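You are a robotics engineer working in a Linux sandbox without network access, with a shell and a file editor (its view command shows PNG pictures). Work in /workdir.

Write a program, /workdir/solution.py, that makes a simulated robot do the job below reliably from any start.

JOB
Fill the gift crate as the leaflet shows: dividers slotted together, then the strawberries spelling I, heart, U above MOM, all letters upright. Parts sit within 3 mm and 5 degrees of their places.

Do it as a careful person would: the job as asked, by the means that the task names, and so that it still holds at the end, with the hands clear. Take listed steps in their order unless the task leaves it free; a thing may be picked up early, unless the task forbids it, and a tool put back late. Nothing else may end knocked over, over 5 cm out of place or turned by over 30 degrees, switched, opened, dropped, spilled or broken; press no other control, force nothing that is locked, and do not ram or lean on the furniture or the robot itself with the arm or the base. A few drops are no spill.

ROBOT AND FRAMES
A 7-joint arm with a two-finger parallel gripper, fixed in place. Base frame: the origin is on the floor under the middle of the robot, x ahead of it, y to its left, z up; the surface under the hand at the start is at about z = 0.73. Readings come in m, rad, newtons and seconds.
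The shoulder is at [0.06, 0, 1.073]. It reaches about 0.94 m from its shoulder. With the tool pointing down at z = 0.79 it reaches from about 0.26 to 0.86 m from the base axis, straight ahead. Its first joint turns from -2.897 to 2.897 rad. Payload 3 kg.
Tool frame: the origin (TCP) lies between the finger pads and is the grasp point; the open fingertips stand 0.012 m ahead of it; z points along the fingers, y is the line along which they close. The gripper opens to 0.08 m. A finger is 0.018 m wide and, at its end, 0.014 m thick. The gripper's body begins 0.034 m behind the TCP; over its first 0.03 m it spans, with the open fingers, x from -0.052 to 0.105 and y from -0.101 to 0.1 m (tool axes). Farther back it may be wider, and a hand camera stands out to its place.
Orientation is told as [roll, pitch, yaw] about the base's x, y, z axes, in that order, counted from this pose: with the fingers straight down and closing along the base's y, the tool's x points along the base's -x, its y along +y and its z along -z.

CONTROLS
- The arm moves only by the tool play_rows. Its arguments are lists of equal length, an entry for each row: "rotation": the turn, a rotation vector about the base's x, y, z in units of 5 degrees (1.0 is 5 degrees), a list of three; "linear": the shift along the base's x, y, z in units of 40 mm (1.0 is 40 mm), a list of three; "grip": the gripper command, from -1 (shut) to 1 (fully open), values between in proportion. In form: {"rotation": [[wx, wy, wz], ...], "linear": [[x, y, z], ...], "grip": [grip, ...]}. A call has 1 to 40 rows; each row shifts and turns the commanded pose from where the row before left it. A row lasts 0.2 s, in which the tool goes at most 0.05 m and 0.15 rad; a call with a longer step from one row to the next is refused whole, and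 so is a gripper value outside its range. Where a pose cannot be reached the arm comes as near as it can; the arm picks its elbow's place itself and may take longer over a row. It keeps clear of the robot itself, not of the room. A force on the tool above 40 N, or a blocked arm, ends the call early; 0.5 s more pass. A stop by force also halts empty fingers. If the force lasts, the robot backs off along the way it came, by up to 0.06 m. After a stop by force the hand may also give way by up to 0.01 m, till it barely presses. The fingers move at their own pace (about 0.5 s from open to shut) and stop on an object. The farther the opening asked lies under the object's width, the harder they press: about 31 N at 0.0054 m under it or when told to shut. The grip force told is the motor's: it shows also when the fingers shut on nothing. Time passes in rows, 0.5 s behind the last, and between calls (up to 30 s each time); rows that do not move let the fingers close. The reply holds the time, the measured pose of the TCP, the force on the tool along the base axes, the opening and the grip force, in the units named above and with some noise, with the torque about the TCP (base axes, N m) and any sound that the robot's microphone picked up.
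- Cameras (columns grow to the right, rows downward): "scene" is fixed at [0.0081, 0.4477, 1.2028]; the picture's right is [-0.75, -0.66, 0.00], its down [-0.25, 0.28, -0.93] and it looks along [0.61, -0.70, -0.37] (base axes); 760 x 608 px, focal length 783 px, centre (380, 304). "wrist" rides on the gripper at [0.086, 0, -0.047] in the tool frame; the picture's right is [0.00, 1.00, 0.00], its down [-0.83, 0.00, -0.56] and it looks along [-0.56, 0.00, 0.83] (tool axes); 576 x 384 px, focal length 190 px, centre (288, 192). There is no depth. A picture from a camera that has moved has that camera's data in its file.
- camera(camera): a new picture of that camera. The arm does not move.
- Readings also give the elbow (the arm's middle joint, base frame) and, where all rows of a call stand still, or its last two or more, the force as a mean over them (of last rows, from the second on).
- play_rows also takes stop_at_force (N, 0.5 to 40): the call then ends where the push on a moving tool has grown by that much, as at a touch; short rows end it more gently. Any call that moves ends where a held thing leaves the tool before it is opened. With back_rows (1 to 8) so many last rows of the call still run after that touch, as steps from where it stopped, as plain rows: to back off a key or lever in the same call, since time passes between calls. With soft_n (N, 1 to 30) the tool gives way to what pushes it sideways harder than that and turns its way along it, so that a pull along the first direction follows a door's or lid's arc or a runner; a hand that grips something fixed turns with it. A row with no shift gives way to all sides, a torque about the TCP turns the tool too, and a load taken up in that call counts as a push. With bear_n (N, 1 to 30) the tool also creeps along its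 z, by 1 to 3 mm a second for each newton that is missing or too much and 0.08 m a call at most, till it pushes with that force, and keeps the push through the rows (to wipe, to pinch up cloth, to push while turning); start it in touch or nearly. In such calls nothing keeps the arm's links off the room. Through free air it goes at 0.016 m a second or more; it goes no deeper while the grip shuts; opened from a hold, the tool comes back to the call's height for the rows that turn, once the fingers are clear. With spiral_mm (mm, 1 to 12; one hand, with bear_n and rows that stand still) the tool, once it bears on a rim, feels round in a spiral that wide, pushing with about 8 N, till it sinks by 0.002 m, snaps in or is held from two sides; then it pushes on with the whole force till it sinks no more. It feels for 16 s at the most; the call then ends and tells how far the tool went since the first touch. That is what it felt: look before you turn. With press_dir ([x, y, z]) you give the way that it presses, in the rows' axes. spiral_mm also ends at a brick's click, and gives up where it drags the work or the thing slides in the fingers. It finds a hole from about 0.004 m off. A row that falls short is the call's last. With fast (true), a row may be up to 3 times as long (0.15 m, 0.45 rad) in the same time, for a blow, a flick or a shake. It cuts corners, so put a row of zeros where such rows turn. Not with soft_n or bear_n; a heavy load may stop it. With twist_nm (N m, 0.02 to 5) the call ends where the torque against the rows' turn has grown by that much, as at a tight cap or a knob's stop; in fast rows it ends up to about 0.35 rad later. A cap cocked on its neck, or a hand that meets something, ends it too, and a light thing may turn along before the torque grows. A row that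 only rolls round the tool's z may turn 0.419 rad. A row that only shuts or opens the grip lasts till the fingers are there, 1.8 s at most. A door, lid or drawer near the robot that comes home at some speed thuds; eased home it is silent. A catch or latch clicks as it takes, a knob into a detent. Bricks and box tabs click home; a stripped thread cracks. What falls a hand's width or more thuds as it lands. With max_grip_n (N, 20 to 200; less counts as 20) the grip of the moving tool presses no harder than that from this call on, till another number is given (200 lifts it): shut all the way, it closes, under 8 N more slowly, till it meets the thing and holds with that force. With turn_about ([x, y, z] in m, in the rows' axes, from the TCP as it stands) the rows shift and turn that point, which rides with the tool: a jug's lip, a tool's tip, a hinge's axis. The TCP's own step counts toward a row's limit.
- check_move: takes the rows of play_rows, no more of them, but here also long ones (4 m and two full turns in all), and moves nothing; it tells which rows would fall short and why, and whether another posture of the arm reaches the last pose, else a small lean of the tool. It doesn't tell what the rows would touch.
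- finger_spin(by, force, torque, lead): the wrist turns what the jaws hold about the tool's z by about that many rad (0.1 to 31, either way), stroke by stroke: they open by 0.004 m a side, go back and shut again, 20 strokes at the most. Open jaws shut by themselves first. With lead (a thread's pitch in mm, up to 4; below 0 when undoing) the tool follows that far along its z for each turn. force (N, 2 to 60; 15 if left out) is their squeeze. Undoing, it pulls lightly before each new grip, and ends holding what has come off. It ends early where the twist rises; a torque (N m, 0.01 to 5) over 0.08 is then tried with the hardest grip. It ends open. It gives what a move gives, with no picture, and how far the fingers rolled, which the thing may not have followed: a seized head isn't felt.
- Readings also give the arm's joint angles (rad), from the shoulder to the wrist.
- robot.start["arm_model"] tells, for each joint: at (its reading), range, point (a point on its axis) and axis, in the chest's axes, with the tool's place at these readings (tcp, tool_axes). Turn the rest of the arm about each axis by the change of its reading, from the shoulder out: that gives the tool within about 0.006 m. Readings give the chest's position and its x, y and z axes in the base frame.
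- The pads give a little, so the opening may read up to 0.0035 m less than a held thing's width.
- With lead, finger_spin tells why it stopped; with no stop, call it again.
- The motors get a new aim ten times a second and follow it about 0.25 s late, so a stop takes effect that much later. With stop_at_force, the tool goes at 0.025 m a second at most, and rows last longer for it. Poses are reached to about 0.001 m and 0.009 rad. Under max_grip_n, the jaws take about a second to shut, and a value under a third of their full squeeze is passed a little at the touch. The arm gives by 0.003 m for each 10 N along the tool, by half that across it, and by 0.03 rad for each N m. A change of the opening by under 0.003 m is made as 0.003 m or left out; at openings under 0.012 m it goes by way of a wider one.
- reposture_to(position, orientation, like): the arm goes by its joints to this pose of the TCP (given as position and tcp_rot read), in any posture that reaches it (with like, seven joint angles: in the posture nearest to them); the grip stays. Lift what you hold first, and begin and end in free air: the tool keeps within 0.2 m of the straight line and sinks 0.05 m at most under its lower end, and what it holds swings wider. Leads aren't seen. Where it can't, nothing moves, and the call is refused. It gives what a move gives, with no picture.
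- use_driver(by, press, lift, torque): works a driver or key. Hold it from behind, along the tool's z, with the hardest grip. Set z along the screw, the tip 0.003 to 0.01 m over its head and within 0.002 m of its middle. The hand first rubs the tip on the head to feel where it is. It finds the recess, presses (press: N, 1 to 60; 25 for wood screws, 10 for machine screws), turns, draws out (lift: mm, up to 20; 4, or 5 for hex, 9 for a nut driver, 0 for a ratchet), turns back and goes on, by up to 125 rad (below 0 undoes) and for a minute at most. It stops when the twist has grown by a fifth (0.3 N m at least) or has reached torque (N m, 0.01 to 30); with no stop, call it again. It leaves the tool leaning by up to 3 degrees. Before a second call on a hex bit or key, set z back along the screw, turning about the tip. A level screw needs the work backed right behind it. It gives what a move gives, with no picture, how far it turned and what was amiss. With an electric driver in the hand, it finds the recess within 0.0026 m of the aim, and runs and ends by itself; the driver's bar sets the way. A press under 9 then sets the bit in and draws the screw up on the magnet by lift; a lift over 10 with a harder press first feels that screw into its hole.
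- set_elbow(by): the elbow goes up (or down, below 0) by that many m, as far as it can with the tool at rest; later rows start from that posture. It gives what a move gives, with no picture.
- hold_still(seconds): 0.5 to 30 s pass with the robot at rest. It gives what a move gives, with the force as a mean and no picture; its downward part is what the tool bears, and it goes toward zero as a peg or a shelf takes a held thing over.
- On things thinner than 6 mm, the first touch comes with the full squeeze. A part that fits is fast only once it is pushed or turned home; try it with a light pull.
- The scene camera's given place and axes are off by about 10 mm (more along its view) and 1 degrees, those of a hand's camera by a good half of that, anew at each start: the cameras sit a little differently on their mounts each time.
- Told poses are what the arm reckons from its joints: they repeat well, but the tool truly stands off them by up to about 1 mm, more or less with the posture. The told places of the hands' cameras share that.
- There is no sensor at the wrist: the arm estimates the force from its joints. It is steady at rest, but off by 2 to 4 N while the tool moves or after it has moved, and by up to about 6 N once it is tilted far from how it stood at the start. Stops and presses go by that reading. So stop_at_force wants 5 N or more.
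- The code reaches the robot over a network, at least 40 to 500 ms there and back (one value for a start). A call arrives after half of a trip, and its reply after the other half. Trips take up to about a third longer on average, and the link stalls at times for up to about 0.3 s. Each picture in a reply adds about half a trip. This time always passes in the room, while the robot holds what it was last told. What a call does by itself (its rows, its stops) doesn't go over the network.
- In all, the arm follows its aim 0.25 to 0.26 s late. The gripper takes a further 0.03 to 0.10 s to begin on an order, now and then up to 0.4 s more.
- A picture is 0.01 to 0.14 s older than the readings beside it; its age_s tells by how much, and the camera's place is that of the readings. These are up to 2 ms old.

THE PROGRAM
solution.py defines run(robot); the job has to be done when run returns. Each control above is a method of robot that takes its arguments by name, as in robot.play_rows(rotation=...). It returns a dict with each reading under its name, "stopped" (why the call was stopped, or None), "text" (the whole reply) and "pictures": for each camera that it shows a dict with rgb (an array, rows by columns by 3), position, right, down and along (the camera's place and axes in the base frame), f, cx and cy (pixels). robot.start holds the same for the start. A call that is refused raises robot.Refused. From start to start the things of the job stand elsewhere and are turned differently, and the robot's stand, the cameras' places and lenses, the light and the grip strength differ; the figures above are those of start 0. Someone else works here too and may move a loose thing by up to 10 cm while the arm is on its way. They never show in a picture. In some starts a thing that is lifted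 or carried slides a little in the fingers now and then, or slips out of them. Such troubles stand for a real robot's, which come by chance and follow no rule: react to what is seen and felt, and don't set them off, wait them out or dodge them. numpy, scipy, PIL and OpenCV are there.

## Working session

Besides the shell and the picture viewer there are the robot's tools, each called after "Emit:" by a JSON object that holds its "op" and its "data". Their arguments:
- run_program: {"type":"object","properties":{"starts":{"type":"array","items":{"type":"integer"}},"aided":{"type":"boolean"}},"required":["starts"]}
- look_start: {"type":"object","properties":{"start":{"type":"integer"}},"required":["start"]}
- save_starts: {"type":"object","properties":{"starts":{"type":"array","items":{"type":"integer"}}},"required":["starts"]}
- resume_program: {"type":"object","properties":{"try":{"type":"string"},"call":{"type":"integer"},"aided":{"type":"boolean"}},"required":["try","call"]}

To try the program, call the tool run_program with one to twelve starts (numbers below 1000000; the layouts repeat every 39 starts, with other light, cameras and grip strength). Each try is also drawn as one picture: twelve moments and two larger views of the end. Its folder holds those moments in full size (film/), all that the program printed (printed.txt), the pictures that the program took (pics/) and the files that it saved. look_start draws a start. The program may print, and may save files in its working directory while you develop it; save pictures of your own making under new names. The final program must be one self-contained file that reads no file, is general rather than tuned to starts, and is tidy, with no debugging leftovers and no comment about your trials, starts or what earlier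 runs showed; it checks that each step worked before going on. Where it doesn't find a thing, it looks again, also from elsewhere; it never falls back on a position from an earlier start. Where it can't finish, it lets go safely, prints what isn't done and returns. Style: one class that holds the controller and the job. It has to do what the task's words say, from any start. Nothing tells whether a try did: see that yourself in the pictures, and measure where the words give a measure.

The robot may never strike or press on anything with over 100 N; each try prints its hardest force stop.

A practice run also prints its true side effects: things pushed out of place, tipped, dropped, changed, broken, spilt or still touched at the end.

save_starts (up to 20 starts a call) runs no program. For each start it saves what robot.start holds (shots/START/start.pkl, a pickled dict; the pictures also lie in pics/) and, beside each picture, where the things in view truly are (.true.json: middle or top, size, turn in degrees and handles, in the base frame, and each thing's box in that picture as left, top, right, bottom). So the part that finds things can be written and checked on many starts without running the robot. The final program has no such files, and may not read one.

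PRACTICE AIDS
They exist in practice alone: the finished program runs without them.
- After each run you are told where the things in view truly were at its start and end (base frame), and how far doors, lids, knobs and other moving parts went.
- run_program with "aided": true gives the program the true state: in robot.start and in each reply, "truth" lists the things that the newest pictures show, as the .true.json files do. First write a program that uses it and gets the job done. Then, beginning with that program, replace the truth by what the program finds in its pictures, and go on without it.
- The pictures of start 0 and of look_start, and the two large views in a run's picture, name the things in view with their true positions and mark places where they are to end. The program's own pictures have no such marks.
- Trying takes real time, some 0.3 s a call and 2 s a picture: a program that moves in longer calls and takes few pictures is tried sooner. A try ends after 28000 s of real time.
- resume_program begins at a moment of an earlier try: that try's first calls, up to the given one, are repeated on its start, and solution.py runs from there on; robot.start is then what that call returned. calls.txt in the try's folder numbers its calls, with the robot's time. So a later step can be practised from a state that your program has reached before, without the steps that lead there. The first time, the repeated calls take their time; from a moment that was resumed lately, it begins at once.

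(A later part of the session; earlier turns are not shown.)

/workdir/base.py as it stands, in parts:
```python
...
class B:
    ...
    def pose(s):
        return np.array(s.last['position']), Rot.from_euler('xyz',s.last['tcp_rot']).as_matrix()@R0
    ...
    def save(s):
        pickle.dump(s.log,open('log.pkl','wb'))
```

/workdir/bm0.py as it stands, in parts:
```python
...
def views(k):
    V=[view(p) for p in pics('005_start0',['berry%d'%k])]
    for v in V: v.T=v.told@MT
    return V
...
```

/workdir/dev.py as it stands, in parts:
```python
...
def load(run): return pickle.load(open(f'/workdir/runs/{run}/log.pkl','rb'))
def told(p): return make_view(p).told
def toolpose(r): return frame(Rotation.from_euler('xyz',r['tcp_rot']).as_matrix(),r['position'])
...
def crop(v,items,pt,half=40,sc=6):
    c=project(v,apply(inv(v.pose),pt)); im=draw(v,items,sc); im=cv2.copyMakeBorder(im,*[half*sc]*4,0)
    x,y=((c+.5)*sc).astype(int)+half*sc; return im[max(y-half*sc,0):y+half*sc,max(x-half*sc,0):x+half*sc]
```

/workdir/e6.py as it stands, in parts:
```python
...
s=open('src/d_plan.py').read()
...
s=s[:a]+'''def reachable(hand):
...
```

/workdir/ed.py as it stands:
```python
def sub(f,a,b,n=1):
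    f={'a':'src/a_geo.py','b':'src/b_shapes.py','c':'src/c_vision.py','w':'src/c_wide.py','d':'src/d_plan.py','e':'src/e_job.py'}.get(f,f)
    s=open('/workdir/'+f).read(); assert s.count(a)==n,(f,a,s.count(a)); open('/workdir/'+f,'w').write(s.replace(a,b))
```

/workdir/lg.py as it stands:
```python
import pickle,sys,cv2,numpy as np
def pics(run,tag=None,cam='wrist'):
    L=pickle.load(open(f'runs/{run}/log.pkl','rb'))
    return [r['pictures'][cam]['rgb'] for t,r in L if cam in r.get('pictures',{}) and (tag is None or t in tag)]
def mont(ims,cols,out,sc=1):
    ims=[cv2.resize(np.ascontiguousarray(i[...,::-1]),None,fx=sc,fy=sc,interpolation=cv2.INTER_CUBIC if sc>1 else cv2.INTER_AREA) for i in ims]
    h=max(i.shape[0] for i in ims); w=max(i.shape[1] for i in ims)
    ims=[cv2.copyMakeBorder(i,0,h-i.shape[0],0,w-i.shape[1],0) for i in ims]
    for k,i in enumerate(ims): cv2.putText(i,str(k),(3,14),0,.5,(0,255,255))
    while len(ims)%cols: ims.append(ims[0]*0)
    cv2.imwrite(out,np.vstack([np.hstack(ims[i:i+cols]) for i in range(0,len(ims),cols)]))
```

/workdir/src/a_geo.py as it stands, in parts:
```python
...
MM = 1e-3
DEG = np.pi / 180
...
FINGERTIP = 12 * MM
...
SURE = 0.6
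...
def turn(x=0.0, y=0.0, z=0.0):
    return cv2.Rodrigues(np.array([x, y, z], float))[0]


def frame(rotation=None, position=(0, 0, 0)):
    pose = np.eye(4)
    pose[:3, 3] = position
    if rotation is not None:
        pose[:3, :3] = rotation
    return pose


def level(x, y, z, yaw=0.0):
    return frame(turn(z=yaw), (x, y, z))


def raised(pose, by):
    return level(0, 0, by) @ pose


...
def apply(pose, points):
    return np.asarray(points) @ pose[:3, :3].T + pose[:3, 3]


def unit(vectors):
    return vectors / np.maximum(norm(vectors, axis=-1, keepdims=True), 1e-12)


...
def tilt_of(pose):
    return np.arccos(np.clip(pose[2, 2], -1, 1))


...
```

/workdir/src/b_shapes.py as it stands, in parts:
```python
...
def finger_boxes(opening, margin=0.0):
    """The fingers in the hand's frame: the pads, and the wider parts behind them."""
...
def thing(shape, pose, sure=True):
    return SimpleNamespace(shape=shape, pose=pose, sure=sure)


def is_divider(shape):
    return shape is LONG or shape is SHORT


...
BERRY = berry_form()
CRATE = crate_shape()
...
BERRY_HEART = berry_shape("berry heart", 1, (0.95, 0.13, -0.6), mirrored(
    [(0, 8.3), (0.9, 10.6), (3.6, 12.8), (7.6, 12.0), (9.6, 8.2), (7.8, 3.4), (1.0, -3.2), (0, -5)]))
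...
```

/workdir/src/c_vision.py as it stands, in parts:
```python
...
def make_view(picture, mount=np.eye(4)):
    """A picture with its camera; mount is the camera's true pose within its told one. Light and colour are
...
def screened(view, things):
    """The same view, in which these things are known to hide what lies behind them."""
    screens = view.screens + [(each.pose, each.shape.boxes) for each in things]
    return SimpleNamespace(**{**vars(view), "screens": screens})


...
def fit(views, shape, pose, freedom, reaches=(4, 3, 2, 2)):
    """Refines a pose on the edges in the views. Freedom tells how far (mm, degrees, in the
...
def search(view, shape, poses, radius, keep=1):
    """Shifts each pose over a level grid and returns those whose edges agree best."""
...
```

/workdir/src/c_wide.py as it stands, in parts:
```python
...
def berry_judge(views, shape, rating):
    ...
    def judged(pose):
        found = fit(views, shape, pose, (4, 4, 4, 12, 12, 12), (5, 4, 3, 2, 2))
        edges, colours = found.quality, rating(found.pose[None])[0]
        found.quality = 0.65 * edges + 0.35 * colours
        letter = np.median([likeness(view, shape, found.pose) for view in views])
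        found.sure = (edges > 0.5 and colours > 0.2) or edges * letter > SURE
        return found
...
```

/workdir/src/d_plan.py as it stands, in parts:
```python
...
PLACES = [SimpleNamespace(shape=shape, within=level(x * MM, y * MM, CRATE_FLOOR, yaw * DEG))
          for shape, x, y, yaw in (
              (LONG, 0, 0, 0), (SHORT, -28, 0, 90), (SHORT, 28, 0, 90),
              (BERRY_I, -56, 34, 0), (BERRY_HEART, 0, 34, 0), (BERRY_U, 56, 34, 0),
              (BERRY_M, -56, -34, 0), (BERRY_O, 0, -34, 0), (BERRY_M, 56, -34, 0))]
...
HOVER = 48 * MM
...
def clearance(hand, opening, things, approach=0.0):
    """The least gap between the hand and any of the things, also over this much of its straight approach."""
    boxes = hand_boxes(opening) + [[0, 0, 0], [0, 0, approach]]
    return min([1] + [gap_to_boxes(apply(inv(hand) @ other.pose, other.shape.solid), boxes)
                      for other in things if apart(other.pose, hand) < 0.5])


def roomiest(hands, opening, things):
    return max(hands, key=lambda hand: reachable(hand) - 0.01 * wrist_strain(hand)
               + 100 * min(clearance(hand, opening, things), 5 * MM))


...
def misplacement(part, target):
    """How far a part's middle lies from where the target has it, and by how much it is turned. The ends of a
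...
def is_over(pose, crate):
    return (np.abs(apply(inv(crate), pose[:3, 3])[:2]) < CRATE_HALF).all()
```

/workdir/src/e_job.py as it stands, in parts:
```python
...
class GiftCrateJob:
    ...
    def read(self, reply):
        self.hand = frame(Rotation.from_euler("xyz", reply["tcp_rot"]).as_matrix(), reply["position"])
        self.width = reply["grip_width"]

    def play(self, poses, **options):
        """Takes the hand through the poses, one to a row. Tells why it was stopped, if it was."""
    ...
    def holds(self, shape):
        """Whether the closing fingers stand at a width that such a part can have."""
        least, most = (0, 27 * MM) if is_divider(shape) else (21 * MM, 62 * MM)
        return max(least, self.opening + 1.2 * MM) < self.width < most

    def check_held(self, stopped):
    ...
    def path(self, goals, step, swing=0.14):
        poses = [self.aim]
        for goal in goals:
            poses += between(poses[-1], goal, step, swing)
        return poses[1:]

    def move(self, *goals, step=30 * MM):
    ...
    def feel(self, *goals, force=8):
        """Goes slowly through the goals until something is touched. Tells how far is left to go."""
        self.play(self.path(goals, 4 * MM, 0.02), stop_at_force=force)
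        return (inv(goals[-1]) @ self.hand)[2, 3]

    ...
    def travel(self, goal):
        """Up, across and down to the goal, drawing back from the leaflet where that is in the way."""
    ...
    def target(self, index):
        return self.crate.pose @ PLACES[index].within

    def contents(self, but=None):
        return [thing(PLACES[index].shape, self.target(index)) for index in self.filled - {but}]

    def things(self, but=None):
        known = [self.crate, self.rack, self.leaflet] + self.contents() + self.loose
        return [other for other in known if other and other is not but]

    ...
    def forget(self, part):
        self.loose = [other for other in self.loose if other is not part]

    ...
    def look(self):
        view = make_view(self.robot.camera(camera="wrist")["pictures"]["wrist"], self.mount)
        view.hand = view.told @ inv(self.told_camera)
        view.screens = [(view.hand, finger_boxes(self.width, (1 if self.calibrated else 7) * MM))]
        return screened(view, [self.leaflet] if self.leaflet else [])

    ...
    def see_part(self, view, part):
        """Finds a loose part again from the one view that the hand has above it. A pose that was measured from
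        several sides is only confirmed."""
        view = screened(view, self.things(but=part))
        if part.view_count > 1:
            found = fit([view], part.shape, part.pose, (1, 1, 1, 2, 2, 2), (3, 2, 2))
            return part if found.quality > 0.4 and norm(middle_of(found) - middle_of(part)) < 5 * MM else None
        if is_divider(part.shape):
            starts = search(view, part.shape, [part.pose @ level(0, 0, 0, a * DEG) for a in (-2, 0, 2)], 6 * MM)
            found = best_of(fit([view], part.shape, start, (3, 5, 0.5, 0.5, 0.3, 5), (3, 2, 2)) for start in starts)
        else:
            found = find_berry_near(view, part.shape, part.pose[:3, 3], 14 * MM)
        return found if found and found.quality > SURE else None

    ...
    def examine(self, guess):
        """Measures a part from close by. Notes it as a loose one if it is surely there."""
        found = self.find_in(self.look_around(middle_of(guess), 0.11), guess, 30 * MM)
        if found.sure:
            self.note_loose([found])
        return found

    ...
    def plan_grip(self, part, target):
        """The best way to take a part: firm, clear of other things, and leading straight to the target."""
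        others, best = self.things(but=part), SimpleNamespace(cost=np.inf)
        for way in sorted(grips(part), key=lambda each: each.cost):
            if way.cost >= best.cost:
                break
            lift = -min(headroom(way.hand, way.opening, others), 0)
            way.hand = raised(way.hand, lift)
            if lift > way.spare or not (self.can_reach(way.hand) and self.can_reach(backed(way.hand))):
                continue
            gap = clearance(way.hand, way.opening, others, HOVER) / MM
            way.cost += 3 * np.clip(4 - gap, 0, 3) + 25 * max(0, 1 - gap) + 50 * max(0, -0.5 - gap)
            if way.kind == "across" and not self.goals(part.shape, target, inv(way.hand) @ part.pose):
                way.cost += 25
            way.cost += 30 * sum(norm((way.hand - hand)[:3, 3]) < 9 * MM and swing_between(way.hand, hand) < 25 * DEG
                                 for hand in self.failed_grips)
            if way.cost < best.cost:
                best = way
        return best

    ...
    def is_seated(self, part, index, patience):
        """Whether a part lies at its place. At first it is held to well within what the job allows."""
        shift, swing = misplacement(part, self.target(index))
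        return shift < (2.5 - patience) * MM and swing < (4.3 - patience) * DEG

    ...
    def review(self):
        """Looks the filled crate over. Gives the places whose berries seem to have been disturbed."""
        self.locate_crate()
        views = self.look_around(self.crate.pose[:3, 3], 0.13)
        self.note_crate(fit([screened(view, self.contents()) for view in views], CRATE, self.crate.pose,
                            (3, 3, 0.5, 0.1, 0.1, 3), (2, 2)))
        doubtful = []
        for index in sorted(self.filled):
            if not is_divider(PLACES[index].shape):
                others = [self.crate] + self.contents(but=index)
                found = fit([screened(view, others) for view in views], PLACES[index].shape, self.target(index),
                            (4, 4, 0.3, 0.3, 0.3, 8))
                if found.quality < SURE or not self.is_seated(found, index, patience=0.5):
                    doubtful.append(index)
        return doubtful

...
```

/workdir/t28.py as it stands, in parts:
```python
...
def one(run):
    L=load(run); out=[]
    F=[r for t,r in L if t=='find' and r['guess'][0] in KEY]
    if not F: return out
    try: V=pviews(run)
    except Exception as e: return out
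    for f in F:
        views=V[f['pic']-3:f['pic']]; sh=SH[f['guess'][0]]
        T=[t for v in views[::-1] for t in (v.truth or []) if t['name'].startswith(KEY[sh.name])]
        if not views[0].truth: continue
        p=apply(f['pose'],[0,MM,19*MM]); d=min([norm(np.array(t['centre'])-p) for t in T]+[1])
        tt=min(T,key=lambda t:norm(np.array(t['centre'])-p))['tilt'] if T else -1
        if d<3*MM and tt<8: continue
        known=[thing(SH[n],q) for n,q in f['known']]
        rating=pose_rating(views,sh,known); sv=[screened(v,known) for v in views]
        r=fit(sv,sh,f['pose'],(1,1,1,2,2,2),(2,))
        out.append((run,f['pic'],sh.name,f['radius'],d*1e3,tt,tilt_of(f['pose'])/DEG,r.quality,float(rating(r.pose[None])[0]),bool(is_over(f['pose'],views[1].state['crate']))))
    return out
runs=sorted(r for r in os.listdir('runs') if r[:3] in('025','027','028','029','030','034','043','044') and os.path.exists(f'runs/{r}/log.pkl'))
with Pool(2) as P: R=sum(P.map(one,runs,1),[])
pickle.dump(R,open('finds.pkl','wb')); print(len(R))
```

```bash
cd /workdir && kill -- -$(cat /tmp/bash_jobs.1000/9aeb5e513e06/pid); cat >> dev.py <<'E'
class Lazy:
    def __init__(s,L):
        s.nominal=inv(toolpose(L[0][1]))@told(L[0][1]['pictures']['wrist']); s.P=[r for t,r in L if t=='pic' and 'wrist' in r['pictures']]
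    def __getitem__(s,k):
        if isinstance(k,slice): return [s[i] for i in range(*k.indices(len(s.P)))]
        r=s.P[k]; st=r['state']; v=make_view(r['pictures']['wrist'],st['mount']); v.hand=v.told@inv(s.nominal); v.screens=[(v.hand,finger_boxes(st['width'],MM))]; v.truth=r.get('truth'); v.state=st; return v
E
sed -i 's/V=pviews(run)/V=Lazy(L)/; s/^with Pool(2) as P: R=sum(P.map(one,runs,1),\[\])/R=sum(map(one,runs),[])/' t28.py
cat > t28b.py <<'E'
import pickle,numpy as np
R=pickle.load(open('/workdir/finds.pkl','rb'))
for close in (1,0):
    print('close' if close else 'wide')
    S=[r for r in R if (r[3]<.05)==close]
    good=[r for r in S if r[4]<5]; bad=[r for r in S if r[4]>20]; mid=[r for r in S if 5<=r[4]<=20]
    print(len(good),len(mid),len(bad))
    f=lambda r:'%s/%d %s d%.0f t%d/%d e%.2f c%.2f %s'%(r[0][:3]+'_'+r[0][9:],r[1],r[2][6:],r[4],r[5],r[6],r[7],r[8],'in' if r[9] else '')
    print('worst good:',' | '.join(map(f,sorted(good,key=lambda r:.65*r[7]+.35*r[8])[:14])))
    print('best mid:',' | '.join(map(f,sorted(mid,key=lambda r:-(.65*r[7]+.35*r[8]))[:6])))
    print('best bad:',' | '.join(map(f,sorted(bad,key=lambda r:-(.65*r[7]+.35*r[8]))[:10])))
E
time timeout 560 python t28.py && python t28b.py
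```

```text
383
close
121 14 65
worst good: 043_1063/49 U d4 t0/27 e0.39 c0.35  | 044_1006/759 M d4 t120/117 e0.34 c0.46 in | 044_1006/627 M d4 t120/118 e0.37 c0.47 in | 044_1006/474 M d3 t120/154 e0.32 c0.57 in | 044_1006/783 M d5 t120/152 e0.37 c0.56 in | 044_1006/664 M d4 t120/153 e0.39 c0.52 in | 044_1006/468 M d5 t120/150 e0.39 c0.52 in | 044_1006/559 M d5 t120/153 e0.36 c0.61 in | 044_1006/517 M d4 t120/119 e0.41 c0.52 in | 044_1006/373 M d5 t120/123 e0.42 c0.51 in | 044_1006/438 M d3 t120/122 e0.38 c0.58 in | 044_1006/205 M d4 t120/158 e0.37 c0.62 in | 044_1006/765 M d4 t120/135 e0.38 c0.60 in | 044_1006/76 M d2 t100/119 e0.40 c0.56 in
best mid: 044_1006/723 M d6 t120/164 e0.41 c0.61 in | 044_1006/379 M d6 t120/164 e0.36 c0.67 in | 044_1006/798 M d5 t120/157 e0.34 c0.64 in | 044_1006/523 M d6 t120/162 e0.35 c0.62 in | 044_1006/729 M d6 t120/164 e0.32 c0.65 in | 044_1006/199 M d5 t120/161 e0.36 c0.58 in
best bad: 043_1067/54 M d371 t0/127 e0.62 c0.15  | 034_147/56 I d426 t71/38 e0.66 c0.02  | 044_1006/397 M d299 t120/116 e0.68 c-0.03  | 043_1067/48 M d287 t0/48 e0.55 c0.12  | 043_1153/87 M d260 t0/18 e0.52 c0.14  | 044_1006/688 M d343 t120/23 e0.56 c0.02  | 044_1006/263 M d336 t120/41 e0.54 c0.02  | 044_1006/315 M d298 t120/18 e0.52 c-0.01  | 044_1006/214 M d300 t120/125 e0.52 c-0.05  | 044_1006/483 M d298 t120/20 e0.49 c-0.00 
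wide
66 19 98
worst good: 044_1008/213 heart d4 t116/122 e0.46 c0.22  | 044_1006/786 M d4 t120/155 e0.35 c0.65 in | 044_1006/340 M d3 t120/155 e0.34 c0.72 in | 044_1006/508 M d3 t120/163 e0.35 c0.72 in | 044_1006/580 M d3 t120/155 e0.36 c0.70 in | 044_1006/376 M d3 t120/155 e0.37 c0.70 in | 044_1006/110 M d2 t103/105 e0.47 c0.52 in | 044_1006/667 M d3 t120/155 e0.37 c0.71 in | 044_1006/544 M d3 t120/157 e0.36 c0.73 in | 044_1006/190 M d2 t120/153 e0.36 c0.74 in | 044_1006/459 M d3 t120/157 e0.38 c0.69 in | 044_1006/291 M d3 t120/159 e0.36 c0.75 in | 044_1006/242 M d2 t120/153 e0.37 c0.72 in | 044_1006/714 M d2 t120/155 e0.38 c0.73 in
best mid: 044_1006/726 M d9 t120/164 e0.40 c0.55 in | 044_1006/556 M d10 t120/164 e0.39 c0.54 in | 044_1006/471 M d10 t120/160 e0.39 c0.54 in | 044_1006/520 M d10 t120/157 e0.38 c0.54 in | 044_1006/352 M d10 t120/164 e0.38 c0.54 in | 044_1006/795 M d9 t120/165 e0.37 c0.56 in
best bad: 043_1067/51 M d369 t0/63 e0.72 c0.18  | 034_147/53 I d422 t71/48 e0.71 c0.07  | 044_1006/211 M d290 t120/103 e0.57 c0.08  | 044_1006/639 M d333 t120/78 e0.57 c0.07  | 044_1006/771 M d330 t120/126 e0.46 c0.05  | 034_144/208 U d363 t0/83 e0.47 c0.01  | 044_1006/116 M d74 t0/139 e0.67 c-0.38  | 044_1006/444 M d327 t120/48 e0.43 c0.06  | 044_1008/68 heart d24 t108/140 e0.50 c-0.08 in | 044_1006/529 M d325 t120/87 e0.44 c0.03 
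real	2m42.956s
user	2m28.879s
sys	0m12.730s
```

```bash
cd /workdir && python - <<'E'
import glob,re,collections
C=collections.Counter(); ex=[]
for f in sorted(glob.glob('runs/0[34]*/trace.txt')):
    held=False
    for l in open(f):
        s=l.strip()
        if re.match(r'(set_berry|insert_divider|park|lay_on_rim)\(',s): held=True; kind=s.split('(')[0]
        if s.startswith(('let_go','!!')): held=False
        m=re.search(r'play_rows.* w([\d.]+) gf(-?\d+)',s)
        if held and m:
            g=int(m[2]); C[kind,min(g//5*5,30)]+=1
            if g<12 and 'DEV' not in s and 'left the tool' not in s and float(m[1])<70: ex.append(f[5:18]+' '+kind+' '+s[:100])
print(sorted(C.items())); print(len(ex)); print('\n'.join(ex[:25]))
E
cat > t29.py <<'E'
from dev import *
import os
# divider evidence in the last three views
for run in sorted(r for r in os.listdir('runs') if r[:3] in('043','044')):
    L=load(run); V=Lazy(L); views=V[-3:]; s=views[1].state
    crate=thing(CRATE,s['crate']); items={i:thing(PLACES[i].shape,crate.pose@PLACES[i].within) for i in s['filled']}
    o=[]
    for i in range(3):
        others=[crate]+[t for k,t in items.items() if k!=i]
        f=fit([screened(v,others) for v in views],PLACES[i].shape,items[i].pose,(1,1,3,1,2,1))
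        a,b=misplacement(f,items[i].pose); o.append('q%.2f n%d %.1f/%.1f'%(f.quality,len(f.good),a/MM,b/DEG))
    print(run,len(s['filled']),' | '.join(o),flush=True)
    del L,V
E
python t29.py
```

```text
[(('insert_divider', 0), 12), (('insert_divider', 20), 134), (('insert_divider', 25), 70), (('insert_divider', 30), 321), (('lay_on_rim', 15), 8), (('park', 0), 12), (('park', 15), 57), (('park', 20), 60), (('set_berry', 0), 74), (('set_berry', 15), 663), (('set_berry', 20), 406)]
21
030_start121/ set_berry #92 t172 play_rows rows 2 -> [590.1, -397.6, 807.8] y26.0 w9.9 gf0 F[0.0, -1.0, 1.0]
030_start127/ set_berry #92 t190 play_rows rows 2 -> [739.2, 273.4, 808.3] y64.4 w17.0 gf0 F[-2.0, -2.0, 1.0]
030_start127/ park #113 t239 play_rows rows 2 -> [731.5, 292.4, 803.5] y39.9 w49.9 gf0 F[-2.0, 1.0, 2.0]
030_start127/ set_berry #188 t406 play_rows rows 2 -> [560.2, 431.0, 809.1] y81.4 w22.1 gf0 F[-2.0, -2.0, 2.0]
030_start127/ set_berry #245 t537 play_rows rows 2 -> [595.7, 485.5, 808.0] y98.1 w22.1 gf0 F[-2.0, -1.0, 0.0]
030_start127/ set_berry #336 t732 play_rows rows 2 -> [793.6, 324.6, 809.5] y73.1 w27.9 gf0 F[-2.0, -1.0, 2.0]
031_start136/ set_berry #126 t268 play_rows rows 2 -> [631.2, -249.1, 808.5] y-20.6 w10.1 gf0 F[2.0, 2.0, 0.0]
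031_start136/ park #147 t323 play_rows rows 2 -> [598.6, -351.8, 835.0] y59.7 w48.6 gf0 F[1.0, 0.0, -0.0]
031_start136/ park #180 t405 play_rows rows 2 -> [572.0, -378.6, 845.9] y3.7 w46.4 gf0 F[-1.0, 0.0, -2.0]
034_start119/ set_berry #199 t356 play_rows rows 2 -> [719.8, 320.5, 808.4] y71.8 w22.4 gf0 F[2.0, -1.0, 0.0]
034_start139/ set_berry #93 t182 play_rows rows 2 -> [576.3, 322.0, 807.7] y89.0 w20.2 gf0 F[0.0, -1.0, -1.0]
034_start141/ set_berry #93 t197 play_rows rows 2 -> [596.1, 287.2, 809.4] y48.2 w10.1 gf0 F[0.0, 0.0, 0.0]
034_start142/ set_berry #240 t447 play_rows rows 2 -> [667.4, -299.7, 808.2] y-4.7 w10.6 gf0 F[2.0, -0.0, 1.0]
034_start146/ set_berry #134 t282 play_rows rows 2 -> [696.0, 317.6, 808.4] y-17.0 w17.0 gf0 F[0.0, -0.0, -0.0]
034_start147/ set_berry #97 t179 play_rows rows 2 -> [645.9, -333.7, 807.3] y-82.8 w9.9 gf0 F[0.0, -1.0, 1.0]
034_start147/ set_berry #135 t257 play_rows rows 2 -> [610.0, -276.9, 808.0] y-63.2 w22.8 gf0 F[1.0, -2.0, 0.0]
043_start1137 set_berry #132 t227 play_rows rows 2 -> [658.7, -94.3, 809.1] y44.8 w15.0 gf0 F[0.0, 1.0, 0.0]
044_start1008 park #194 t386 play_rows rows 16 -> [509.5, 139.3, 782.1] y-55.4 w39.6 gf0 F[-2.0, -3.0, 2.0]
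044_start1008 park #195 t387 play_rows rows 4 -> [509.4, 139.8, 766.9] y-56.0 w39.6 gf0 F[-2.0, -2.0, 2.0]
044_start1008 park #318 t857 play_rows rows 4 -> [460.1, 160.6, 777.9] y147.8 w37.7 gf0 F[-2.0, -0.0, 1.0]
044_start1008 park #319 t858 play_rows rows 2 -> [460.1, 160.5, 777.9] y147.8 w47.7 gf0 F[-2.0, -0.0, 1.0]
043_start1014 9 q0.93 n256 1.1/0.4 | q0.92 n234 0.9/0.3 | q0.96 n269 0.9/0.2
043_start1026 9 q0.70 n261 1.2/2.0 | q0.84 n237 1.0/0.3 | q0.82 n240 1.0/0.4
043_start1048 9 q0.76 n259 1.4/1.3 | q0.86 n234 1.0/0.3 | q0.79 n233 1.0/0.5
043_start1063 9 q0.64 n253 1.6/0.8 | q0.74 n230 1.0/0.2 | q0.81 n232 1.1/1.5
043_start1067 9 q0.92 n254 0.3/0.3 | q0.91 n233 0.4/0.2 | q0.96 n256 0.5/0.4
043_start1113 9 q0.85 n249 1.3/0.8 | q0.98 n256 1.0/0.3 | q0.97 n229 1.3/0.2
043_start1125 9 q0.89 n256 1.1/1.8 | q1.00 n235 0.8/0.1 | q0.99 n235 1.0/0.1
043_start1130 9 q0.90 n247 1.2/0.3 | q1.00 n229 1.4/0.3 | q0.96 n228 1.2/0.3
043_start1137 9 q0.92 n239 1.2/0.1 | q0.91 n245 0.9/0.3 | q0.88 n226 1.3/0.4
043_start1152 9 q0.88 n250 0.8/1.1 | q0.94 n254 0.9/0.2 | q0.99 n231 1.0/0.1
043_start1153 9 q0.98 n251 0.9/0.3 | q0.96 n256 1.0/0.4 | q0.96 n248 1.3/0.8
043_start144 9 q0.84 n250 1.1/0.3 | q0.86 n236 0.8/0.8 | q0.77 n248 0.8/0.6
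044_start1001 9 q0.93 n239 0.8/0.2 | q0.96 n250 1.0/0.5 | q0.96 n230 0.9/0.1
044_start1002 9 q0.94 n254 0.6/0.2 | q0.98 n237 0.6/0.3 | q0.91 n233 0.5/0.3
044_start1003 9 q0.92 n257 0.9/0.8 | q0.99 n237 0.7/0.2 | q0.96 n232 0.7/0.1
044_start1004 9 q0.96 n255 0.4/0.2 | q0.91 n235 0.3/0.8 | q0.98 n236 0.3/0.5
044_start1005 9 q0.95 n260 0.9/0.9 | q0.99 n235 0.7/0.2 | q0.98 n236 0.6/0.3
044_start1006 7 q0.74 n300 2.0/0.6 | q0.83 n244 0.9/0.3 | q0.80 n249 1.0/0.4
044_start1007 9 q0.98 n258 0.6/0.5 | q0.99 n232 0.6/0.2 | q0.92 n232 0.3/0.3
044_start1008 8 q0.24 n228 2.1/0.6 | q0.23 n248 2.1/1.2 | q0.27 n253 2.4/0.5
044_start1009 9 q0.93 n260 0.3/0.3 | q0.96 n229 1.1/0.3 | q0.95 n229 0.7/0.4
044_start1010 9 q0.94 n266 0.6/0.3 | q0.98 n237 0.6/0.2 | q0.98 n236 0.5/0.4
```

```bash
cd /workdir && cat > p50.py <<'E'
from ed import sub
sub('w',"found.sure = (edges > 0.5 and colours > 0.2) or edges * letter > SURE",
        "found.sure = (edges > 0.3 and colours > max(0.2, 0.7 - edges)) or edges * letter > SURE")
sub('e','''        self.width = reply["grip_width"]
''','''        self.width, self.squeeze = reply["grip_width"], reply["gripper_force"]
''')
sub('e','''        """Whether the closing fingers stand at a width that such a part can have."""
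        least, most = (0, 27 * MM) if is_divider(shape) else (21 * MM, 62 * MM)
        return max(least, self.opening + 1.2 * MM) < self.width < most
''','''        """Whether the closing fingers press at a width that such a part can have."""
        least, most = (0, 27 * MM) if is_divider(shape) else (21 * MM, 62 * MM)
        return self.squeeze > 3 and max(least, self.opening + 1.2 * MM) < self.width < most
''')
sub('e','''            gap = clearance(way.hand, way.opening, others, HOVER) / MM
''','''            coming, closing = ((way.opening, others, HOVER), (way.opening - 12 * MM, others))
            gap = min(clearance(way.hand, *coming), clearance(way.hand, *closing) + 2 * MM) / MM
''')
sub('e',"return part if found.quality > 0.4 and norm","return part if found.quality > 0.25 and norm")
sub('e','''        """Looks the filled crate over. Gives the places whose berries seem to have been disturbed."""''',
'''        """Looks the filled crate over. Gives the places whose parts seem to have been disturbed."""''')
sub('e','''            if not is_divider(PLACES[index].shape):
                others = [self.crate] + self.contents(but=index)
                found = fit([screened(view, others) for view in views], PLACES[index].shape, self.target(index),
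                            (4, 4, 0.3, 0.3, 0.3, 8))
                if found.quality < SURE or not self.is_seated(found, index, patience=0.5):
                    doubtful.append(index)
''','''            shape, others = PLACES[index].shape, [self.crate] + self.contents(but=index)
            freedom, least, patience = (((1, 1, 3, 1, 2, 1), 0.45, -0.5) if is_divider(shape)
                                        else ((4, 4, 0.3, 0.3, 0.3, 8), SURE, 0.5))
            found = fit([screened(view, others) for view in views], shape, self.target(index), freedom)
            if found.quality < least or not self.is_seated(found, index, patience):
                doubtful.append(index)
''')
E
PYTHONPATH=. python p50.py && grep -n "drop\|#18[0-9] \|#17[0-9] " runs/044_start1008/calls.txt | head -5; sed -n '180,188p' runs/044_start1008/calls.txt | cut -c1-100; python mkres.py 044_start1008 186 go; ./tr.sh 044_start1006 0 400 | grep -n "M<\|M," | sed -n 1,40p | grep -v see_berries | cut -c1-150
```

```text
180 336.8 s camera
181 343.2 s play_rows
182 343.3 s camera
183 346.9 s play_rows
184 347.0 s camera
185 350.6 s play_rows
186 350.7 s camera
187 366.1 s play_rows
188 366.2 s camera
ok
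107:155/50 enclose(M<602 -324 734 y-23 t0> q0.87, <565 -30 735 y-74 t0>)
109:157/51 see_part M<602 -324 735 y-23 t0> q0.83 TRUTH d[-1.8, -2.1, 1.3] tilt0 dyaw-0
112:160/51 grip(M<602 -324 735 y-23 t0> q0.87, across c0 o50 <605 -317 762 y66 t0>)
117:164/51 search_for(M, [0.565, -0.031, 0.798])
119:170/54 = M<577 -79 760 y-63 t100> q0.55 TRUTH d[-0.5, -0.4, 0.5] tilt100 dyaw-13
120:176/57 = M<577 -79 760 y-62 t101> q0.47 TRUTH d[-0.1, 0.0, 0.6] tilt100 dyaw-10
122:188/63 = M<583 -90 771 y64 t172> q0.42 TRUTH d[-4.4, 3.2, -3.8] tilt100 dyaw-59
124:194/66 = M<577 -78 766 y-65 t113> q0.55 TRUTH d[-1.7, 0.9, 2.5] tilt100 dyaw-34
125:200/69 = M<577 -78 764 y-61 t110> q0.48 TRUTH d[-0.7, 1.3, 1.6] tilt100 dyaw-27
127:212/75 = M<575 -86 763 y-15 t119> q0.47 TRUTH d[-0.2, -0.6, -1.4] tilt100 dyaw-59
129:224/81 = M<576 -79 760 y-65 t103> q0.56 TRUTH d[-0.7, -0.0, -0.3] tilt100 dyaw-9
132:224/81 enclose(M<576 -79 760 y-65 t103> q0.56, <565 -30 735 y-74 t0>)
134:226/82 see_part M<576 -79 760 y-65 t103> q0.56 TRUTH d[-0.7, -0.0, -0.3] tilt100 dyaw-9
137:229/82 grip(M<576 -79 760 y-65 t103> q0.56, pinch c53 o55 <596 -96 767 y158 t18>)
139:233/82 search_for(M, [0.588, -0.092, 0.768])
141:239/85 = M<566 -74 770 y-53 t140> q0.54 TRUTH d[-0.7, -0.8, 0.7] tilt103 dyaw-45
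142:245/88 = M<567 -68 764 y-86 t119> q0.47 TRUTH d[-0.5, -0.4, -0.0] tilt103 dyaw-25
144:257/94 = M<588 -88 786 y-34 t130> q0.16 TRUTH d[-0.9, -13.3, 19.7] tilt103 dyaw-84
146:263/97 = M<564 -67 762 y-75 t108> q0.60 TRUTH d[-0.6, -0.2, 0.9] tilt103 dyaw-12
147:269/100 = M<568 -67 762 y-86 t113> q0.52 TRUTH d[-0.0, -1.1, 0.1] tilt103 dyaw-24
149:281/106 = M<561 -70 769 y-164 t106> q0.39 TRUTH d[-3.8, -3.1, 8.2] tilt103 dyaw41
151:293/112 = M<565 -67 760 y-73 t104> q0.50 TRUTH d[0.2, -0.7, 0.1] tilt103 dyaw-10
158:302/115 enclose(M<681 -385 734 y-102 t0> q0.79, <566 -17 735 y-77 t0>)
160:304/116 see_part M<681 -385 734 y-99 t1> q0.85 TRUTH d[-2.0, -0.6, 0.8] tilt0 dyaw0
163:307/116 grip(M<681 -385 734 y-99 t1> q0.79, across c0 o50 <689 -386 761 y-9 t0>)
165:311/117 see_held M<567 -17 779 y-79 t0> q0.67 inhand [-0.4, -7.1, -27.6, 1.0, -0.2, -1.3] TRUTH d[-1.4, -0.7, 0.2] tilt2 dyaw-0
167:321/120 = M<565 -17 735 y-76 t0> q0.80 TRUTH d[-0.5, -0.4, -0.5] tilt0 dyaw0
```

```bash
cd /workdir && cat > p51.py <<'E'
from ed import sub
sub('e','''            coming, closing = ((way.opening, others, HOVER), (way.opening - 12 * MM, others))
            gap = min(clearance(way.hand, *coming), clearance(way.hand, *closing) + 2 * MM) / MM
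''','''            coming_down = clearance(way.hand, way.opening, others, HOVER)
            gap = min(coming_down, clearance(way.hand, way.opening - 12 * MM, others)) / MM
''')
E
PYTHONPATH=. python p51.py && python mkres.py 044_start1008 186 go
```

```text
ok
```

Emit:
{"op": "resume_program", "data": {"try": "044_start1008", "call": 186, "aided": true}}

```text
start 1008: the program ran to its end; ended at 2364 s after 497 calls; force stops 0; side effects: none; picture: runs/045_start1008/film.png
truly, at the start (base frame, m): gift crate middle [0.599, 0.338, 0.745], turned -50.0 degrees; long divider middle [0.462, 0.549, 0.75], turned -41.0 degrees; short divider middle [0.41, 0.488, 0.75], turned -41.0 degrees; short divider middle [0.436, 0.519, 0.75], turned -41.0 degrees; white letter strawberry middle [0.833, 0.112, 0.753], turned -27.0 degrees; red heart strawberry middle [0.717, 0.223, 0.753], turned 71.0 degrees; pink letter strawberry middle [0.78, 0.264, 0.752], turned -33.0 degrees; brown letter strawberry middle [0.833, 0.218, 0.753], turned -53.0 degrees; beige letter strawberry middle [0.885, 0.172, 0.753], turned -19.0 degrees; brown letter strawberry middle [0.714, 0.089, 0.749], turned 112.0 degrees; divider rack middle [0.436, 0.519, 0.738], turned -41.0 degrees
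truly, at the end (base frame, m): gift crate middle [0.606, 0.295, 0.745], turned -49.0 degrees; long divider middle [0.606, 0.294, 0.748], turned -49.0 degrees; short divider middle [0.587, 0.315, 0.748], turned -139.0 degrees; short divider middle [0.624, 0.273, 0.748], turned -139.0 degrees; white letter strawberry middle [0.595, 0.361, 0.755], turned -47.0 degrees; red heart strawberry middle [0.636, 0.319, 0.752], turned 150.0 degrees; pink letter strawberry middle [0.669, 0.275, 0.754], turned -48.0 degrees; brown letter strawberry middle [0.618, 0.231, 0.755], turned -48.0 degrees; beige letter strawberry middle [0.581, 0.272, 0.755], turned -48.0 degrees; brown letter strawberry middle [0.545, 0.314, 0.755], turned -48.0 degrees; baking tray middle [0.806, 0.187, 0.735], turned -41.0 degrees; crate leaflet middle [0.83, 0.505, 0.863], turned -47.0 degrees; divider rack middle [0.436, 0.519, 0.738], turned -41.0 degrees
berry heart: the fingers missed it
berry heart: the fingers missed it
berry heart: the fingers missed it
berry heart: the fingers missed it
berry heart: it slipped out of the fingers
berry heart: it slipped out of the fingers
berry heart: the fingers missed it
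berry heart: the fingers missed it
berry heart: the fingers missed it
berry heart: the fingers missed it
berry heart: the fingers missed it
berry heart: it slipped out of the fingers
berry heart: the fingers missed it
berry heart: the fingers missed it
berry heart: the fingers missed it
berry heart: it slipped out of the fingers
berry heart: it slipped out of the fingers
berry heart: the fingers missed it
Not in place: berry heart.
ERR 1,-1,0/0 -1,-0,0/0 -1,-0,0/0 -1,-0,0/2 2,3,-14/-161t116 0,-1,0/1 2,-1,0/1 1,-1,0/1 0,0,0/1
calls 497 pics 157 cpu 1817
```

```bash
cd /workdir && ./tr.sh 045_start1008 0 150 | grep  "grip(\|!!\|^[0-9/]* = heart\|drag" | cut -c1-140 | head -50; cat > t30.py <<'E'
from dev import *
from PIL import Image
L=load('045_start1008'); V=Lazy(L); F=[r for t,r in L if t=='find']
f=F[0]; views=V[f['pic']-3:f['pic']]
Image.fromarray(np.hstack([crop(v,[],f['pose'][:3,3]+[0,0,.0],60,4) for v in views])).save('v/a.png')
E
python t30.py
```

```text
18/8 = heart<596 293 772 y140 t100> q0.13 TRUTH d[7.5, -29.9, 17.3] tilt116 dyaw-78
24/11 = heart<607 299 761 y-78 t115> q0.65 TRUTH d[-1.1, 0.5, 1.7] tilt116 dyaw-12
30/14 = heart<606 299 761 y-97 t118> q0.54 TRUTH d[-0.2, 0.1, 0.7] tilt116 dyaw5
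35/15 grip(heart<606 299 761 y-97 t118> q0.54, pinch c71 o58 <608 312 775 y-60 t10>)
37/15 !! grip: ('the fingers missed it')
37/15 !! take: ('the fingers missed it')
44/18 = heart<608 300 761 y-92 t115> q0.58 TRUTH d[-0.6, 0.2, 0.9] tilt116 dyaw5
49/19 grip(heart<608 300 761 y-92 t115> q0.58, pinch c69 o59 <605 322 774 y-70 t0>)
51/19 !! grip: ('the fingers missed it')
51/19 !! take: ('the fingers missed it')
58/22 = heart<610 300 761 y-106 t119> q0.62 TRUTH d[-0.5, 0.0, 0.7] tilt116 dyaw7
58/22 drag(heart<610 300 761 y-106 t119> q0.62)
70/26 = heart<610 302 760 y-96 t113> q0.60 TRUTH d[-0.1, -0.4, 0.4] tilt112 dyaw14
75/27 grip(heart<610 302 760 y-96 t113> q0.60, pinch c73 o59 <610 322 775 y100 t30>)
77/27 !! grip: ('the fingers missed it')
77/27 !! take: ('the fingers missed it')
84/30 = heart<623 293 762 y-41 t114> q0.60 TRUTH d[0.2, -1.1, 1.3] tilt111 dyaw11
89/31 grip(heart<623 293 762 y-41 t114> q0.60, pinch c55 o58 <611 305 777 y-30 t20>)
91/31 !! grip: ('the fingers missed it')
91/31 !! take: ('the fingers missed it')
98/34 = heart<621 293 762 y-78 t119> q0.66 TRUTH d[-0.4, -0.8, 1.0] tilt116 dyaw8
103/35 grip(heart<621 293 762 y-78 t119> q0.66, pinch c70 o57 <616 306 774 y-70 t0>)
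106/35 !! take: ('it slipped out of the fingers')
113/38 = heart<622 294 762 y-74 t120> q0.68 TRUTH d[-0.7, -0.4, 1.0] tilt116 dyaw3
119/41 = heart<622 293 762 y-80 t120> q0.67 TRUTH d[-0.6, -0.9, 0.8] tilt116 dyaw9
124/42 grip(heart<622 293 762 y-80 t120> q0.67, pinch c76 o60 <621 303 774 y-30 t0>)
127/42 !! take: ('it slipped out of the fingers')
134/45 = heart<620 296 761 y-81 t118> q0.69 TRUTH d[-0.1, -0.0, 0.5] tilt116 dyaw2
140/48 = heart<618 296 761 y-92 t119> q0.66 TRUTH d[-0.0, -0.5, 0.8] tilt116 dyaw9
140/48 drag(heart<618 296 761 y-92 t119> q0.66)
152/52 = heart<619 297 761 y-92 t119> q0.60 TRUTH d[-0.0, 0.1, 0.7] tilt116 dyaw7
157/53 grip(heart<619 297 761 y-92 t119> q0.60, pinch c75 o56 <615 316 777 y-50 t10>)
159/53 !! grip: ('the fingers missed it')
159/53 !! take: ('the fingers missed it')
166/56 = heart<623 298 761 y-80 t116> q0.65 TRUTH d[-0.5, -0.2, 1.1] tilt116 dyaw6
171/57 grip(heart<623 298 761 y-80 t116> q0.65, pinch c77 o60 <619 313 774 y140 t0>)
173/57 !! grip: ('the fingers missed it')
173/57 !! take: ('the fingers missed it')
180/60 = heart<622 298 761 y-92 t118> q0.65 TRUTH d[-0.5, -0.6, 0.7] tilt116 dyaw10
185/61 grip(heart<622 298 761 y-92 t118> q0.65, pinch c78 o57 <621 313 774 y100 t0>)
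187/61 !! grip: ('the fingers missed it')
187/61 !! take: ('the fingers missed it')
194/64 = heart<624 298 761 y-89 t119> q0.65 TRUTH d[-0.2, 0.1, 0.9] tilt116 dyaw8
199/65 grip(heart<624 298 761 y-89 t119> q0.65, pinch c76 o56 <623 312 778 y-50 t10>)
201/65 !! grip: ('the fingers missed it')
201/65 !! take: ('the fingers missed it')
208/68 = heart<627 300 761 y-87 t119> q0.66 TRUTH d[-0.0, -0.8, 0.8] tilt116 dyaw9
208/68 drag(heart<627 300 761 y-87 t119> q0.66)
220/72 = heart<628 299 761 y-88 t118> q0.64 TRUTH d[-0.5, -0.4, 0.8] tilt116 dyaw11Traceback (most recent call last):
  File "/workdir/t30.py", line 5, in <module>
    Image.fromarray(np.hstack([crop(v,[],f['pose'][:3,3]+[0,0,.0],60,4) for v in views])).save('v/a.png')
                    ~~~~~~~~~^^^^^^^^^^^^^^^^^^^^^^^^^^^^^^^^^^^^^^^^^^^^^^^^^^^^^^^^^^^
    return _nx.concatenate(arrs, 1, dtype=dtype, casting=casting)
           ~~~~~~~~~~~~~~~^^^^^^^^^^^^^^^^^^^^^^^^^^^^^^^^^^^^^^^
ValueError: all the input array dimensions except for the concatenation axis must match exactly, but along dimension 0, the array at index 0 has size 1338 and the array at index 1 has size 480
```

```bash
cd /workdir && cat > t30.py <<'E'
from dev import *
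from PIL import Image
L=load('045_start1008'); V=Lazy(L); F=[r for t,r in L if t=='find']
f=[f for f in F if f['pic']==14][0]; views=V[f['pic']-3:f['pic']]
f2=[f for f in F if f['pic']==64][0]; views2=V[f2['pic']-3:f2['pic']]
Image.fromarray(np.vstack([np.hstack([crop(v,[],g['pose'][:3,3]+[0,0,.0],60,4) for v in vs]) for g,vs in((f,views),(f2,views2))])).save('v/a.png')
for g,vs in((f,views),(f2,views2)):
    w=inv(vs[1].state['crate']@PLACES[4].within)@g['pose']; print(w.round(3)); h=apply(w,BERRY.hull)*1e3; print(h.min(0),h.max(0))
E
python t30.py
```

```text
Traceback (most recent call last):
  File "/workdir/t30.py", line 4, in <module>
    f=[f for f in F if f['pic']==14][0]; views=V[f['pic']-3:f['pic']]
      ~~~~~~~~~~~~~~~~~~~~~~~~~~~~~~^^^
IndexError: list index out of range
```

```bash
cd /workdir && sed -i "s/==14\]/==15]/; s/==64\]/==65]/" t30.py && python t30.py
```

```text
[[-0.511  0.489 -0.707  0.004]
 [ 0.091  0.848  0.522 -0.015]
 [ 0.855  0.202 -0.478  0.026]
 [ 0.     0.     0.     1.   ]]
[-26.3292959  -32.3787804    0.77024553] [16.52255509 22.48776666 40.51826065]
[[-0.546  0.281 -0.789  0.016]
 [-0.063  0.926  0.373 -0.005]
 [ 0.835  0.253 -0.488  0.027]
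 [ 0.     0.     0.     1.   ]]
[-15.05701564 -24.23218642   1.01109177] [26.50881565 30.15994445 40.79396355]
```

View /workdir/v/a.png

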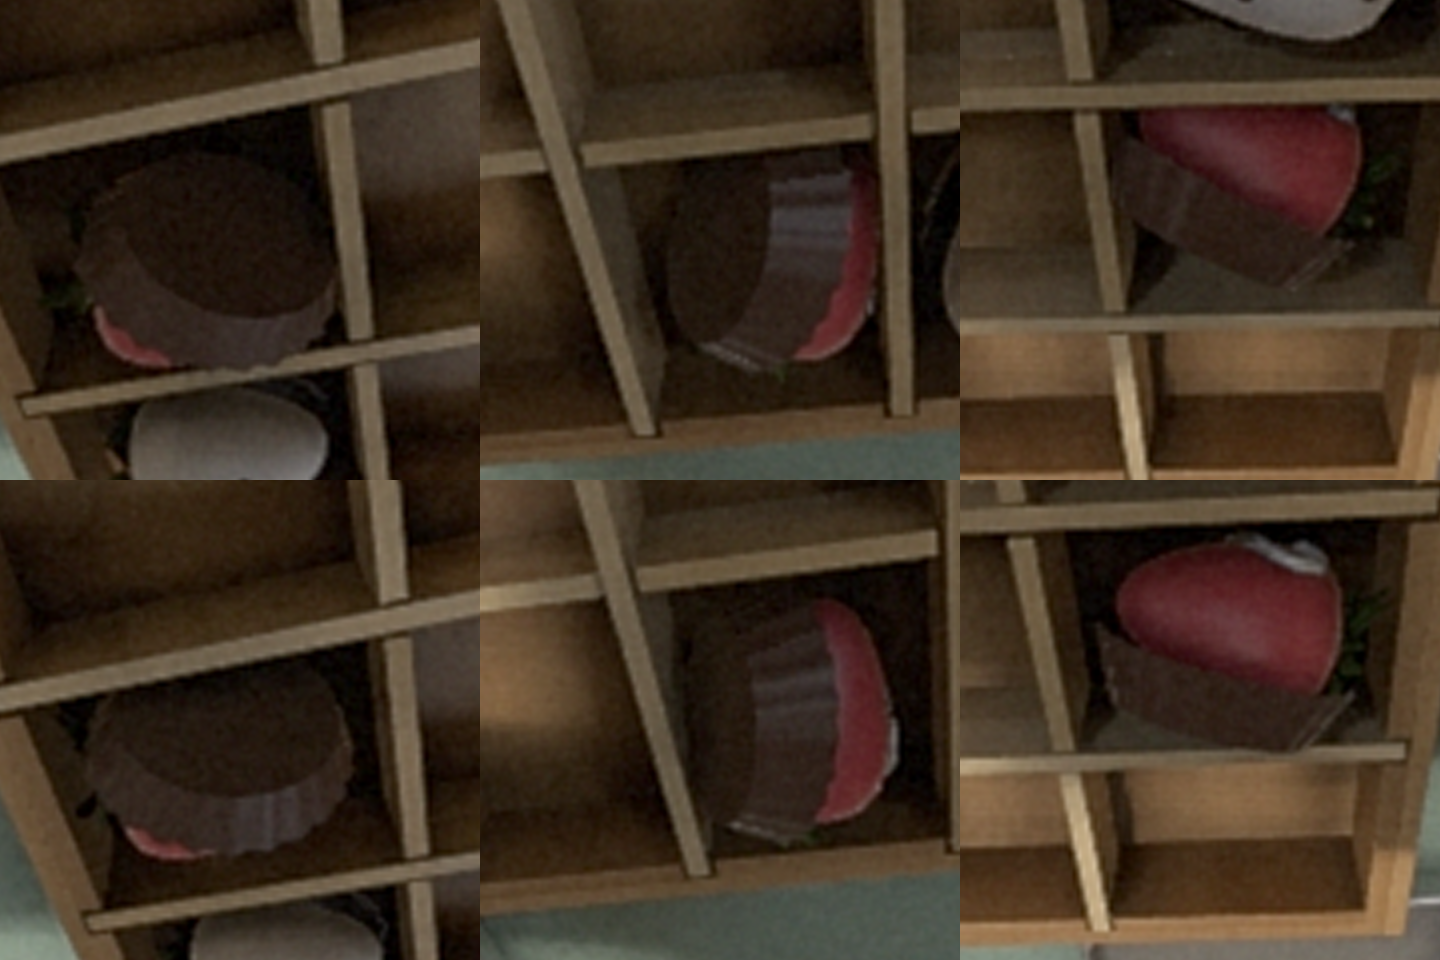

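```bash
cd /workdir && cat > exp/roll.py <<'E'
LEAN,DEPTH,RUN,RISE=20,5,34,0
def roll(j,part):
    ahead=-unit(part.pose[:3,2]*[1,1,0]); hull=apply(part.pose,part.shape.hull); top=hull[hull[:,2].argmax()]
    hands=[level(*top,np.arctan2(ahead[1],ahead[0]))@frame(turn(y=LEAN*DEG),(-9*MM,0,-DEPTH*MM))@level(-9*MM,0,FINGERTIP,flip) for flip in (0,np.pi)]
    hand=roomiest(hands,0,j.things(but=part)); j.forget(part); j.opening=0.0
    j.travel(raised(hand,20*MM)); left=j.feel(hand,force=6)
    j.aim=raised(j.hand,.5*MM*(left>MM))
    print('left %.1f'%(left/MM))
    views=[]
    for k in range(4):
        j.play(j.path([frame(None,(RUN*MM*ahead+[0,0,RISE*MM])/4)@j.aim],2*MM)); views.append(j.look())
    j.move(raised(j.aim,HOVER),step=15*MM)
def truth(j,key):
    t=[t for t in [r for _,r in _LOG if r.get('truth')][-1]['truth'] if t['name'].startswith(key) and is_over(level(*t['centre']),j.crate.pose)]
    return [((apply(inv(j.crate.pose),x['centre'])*1e3).round().tolist(),x['tilt']) for x in t]
def experiment(j):
    g=thing(BERRY_HEART,level(.6067,.2996,.7614)@frame(Rotation.from_euler('z',-47.8*DEG).as_matrix()@Rotation.from_matrix([[-0.511,0.489,-0.707],[0.091,0.848,0.522],[0.855,0.202,-0.478]]).as_matrix()))
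    for k in range(4):
        g=j.examine(g); print('q%.2f tilt %.0f'%(g.quality,tilt_of(g.pose)/DEG),truth(j,'red'),(j.crate.pose[:2,3]*1e3).round(), 'grip %.0f'%j.plan_grip(g,j.target(4)).cost)
        if tilt_of(g.pose)<40*DEG or k==3: break
        roll(j,g)
E
python mkres.py 044_start1008 186 roll
```

```text
ok
```

Emit:
{"op": "resume_program", "data": {"try": "044_start1008", "call": 186, "aided": true}}

```text
start 1008: the program ran to its end; ended at 540 s after 57 calls; force stops 0; side effects: none; picture: runs/046_start1008/film.png
truly, at the start (base frame, m): gift crate middle [0.599, 0.338, 0.745], turned -50.0 degrees; long divider middle [0.462, 0.549, 0.75], turned -41.0 degrees; short divider middle [0.41, 0.488, 0.75], turned -41.0 degrees; short divider middle [0.436, 0.519, 0.75], turned -41.0 degrees; white letter strawberry middle [0.833, 0.112, 0.753], turned -27.0 degrees; red heart strawberry middle [0.717, 0.223, 0.753], turned 71.0 degrees; pink letter strawberry middle [0.78, 0.264, 0.752], turned -33.0 degrees; brown letter strawberry middle [0.833, 0.218, 0.753], turned -53.0 degrees; beige letter strawberry middle [0.885, 0.172, 0.753], turned -19.0 degrees; brown letter strawberry middle [0.714, 0.089, 0.749], turned 112.0 degrees; divider rack middle [0.436, 0.519, 0.738], turned -41.0 degrees
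truly, at the end (base frame, m): gift crate middle [0.59, 0.289, 0.745], turned -48.0 degrees; long divider middle [0.59, 0.289, 0.748], turned -48.0 degrees; short divider middle [0.571, 0.31, 0.748], turned -138.0 degrees; short divider middle [0.609, 0.267, 0.748], turned -138.0 degrees; white letter strawberry middle [0.578, 0.353, 0.755], turned -47.0 degrees; red heart strawberry middle [0.614, 0.319, 0.752], turned 103.0 degrees; pink letter strawberry middle [0.78, 0.264, 0.752], turned -33.0 degrees; brown letter strawberry middle [0.833, 0.218, 0.753], turned -53.0 degrees; beige letter strawberry middle [0.885, 0.172, 0.753], turned -19.0 degrees; brown letter strawberry middle [0.714, 0.089, 0.749], turned 112.0 degrees; baking tray middle [0.806, 0.187, 0.735], turned -41.0 degrees; crate leaflet middle [0.83, 0.505, 0.863], turned -47.0 degrees; divider rack middle [0.436, 0.519, 0.738], turned -41.0 degrees
q0.57 tilt 119 [([-9.0, 30.0, 23.0], 116)] [590. 289.] grip 71
left 2.6
q0.57 tilt 117 [([-6.0, 38.0, 22.0], 116)] [590. 289.] grip 70
left 3.7
q0.57 tilt 118 [([-6.0, 38.0, 22.0], 116)] [590. 289.] grip 76
left 3.9
q0.58 tilt 119 [([-6.0, 38.0, 22.0], 116)] [590. 289.] grip 76
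ERR 0,0,0/0 -0,0,0/0 -1,-1,0/0 0,-1,0/1 -6,3,-14/151t116 90,89,-2/15 288,-9,-6/160 284,174,-2/29 176,-9,-6/160
calls 57 pics 24 cpu 158
```

```bash
cd /workdir && grep -E "#(1[0-9]|2[0-1]) " runs/046_start1008/trace.txt | grep -v PIC | cut -c1-140; cat > t30.py <<'E'
from dev import *
from PIL import Image
import sys
L=load(sys.argv[1]); V=Lazy(L); a=[int(x) for x in sys.argv[2:]]
ims=[crop(V[k],[],apply(V[k].hand,[0,0,-.02]),55,4) for k in a]
Image.fromarray(np.vstack([np.hstack(ims[k:k+4]) for k in range(0,len(ims),4)])).save('v/a.png')
E
python t30.py 046_start1008 3 4 5 6 10 11 12 13
```

```text
#11 t403 play_rows rows 5 -> [608.3, 302.8, 790.1] y94.7 w0.0 gf30 F[1.0, -0.0, 5.0]  
#13 t405 play_rows rows 5 -> [608.4, 295.3, 788.4] y94.7 w0.0 gf29 F[0.0, -1.0, 1.0]  
#15 t407 play_rows rows 5 -> [608.3, 286.3, 788.1] y94.7 w0.0 gf29 F[-1.0, -1.0, 1.0]  
#17 t409 play_rows rows 5 -> [607.9, 286.9, 836.0] y94.7 w0.0 gf29 F[-0.0, -1.0, 0.0]  
    #18 t412 play_rows rows 9 -> [604.7, 313.9, 839.4] y119.9 w79.9 gf0 F[-1.0, -1.0, -1.0]  
    #20 t416 play_rows rows 14 -> [605.0, 314.8, 839.7] y34.7 w79.9 gf0 F[0.0, -2.0, 1.0]  
```

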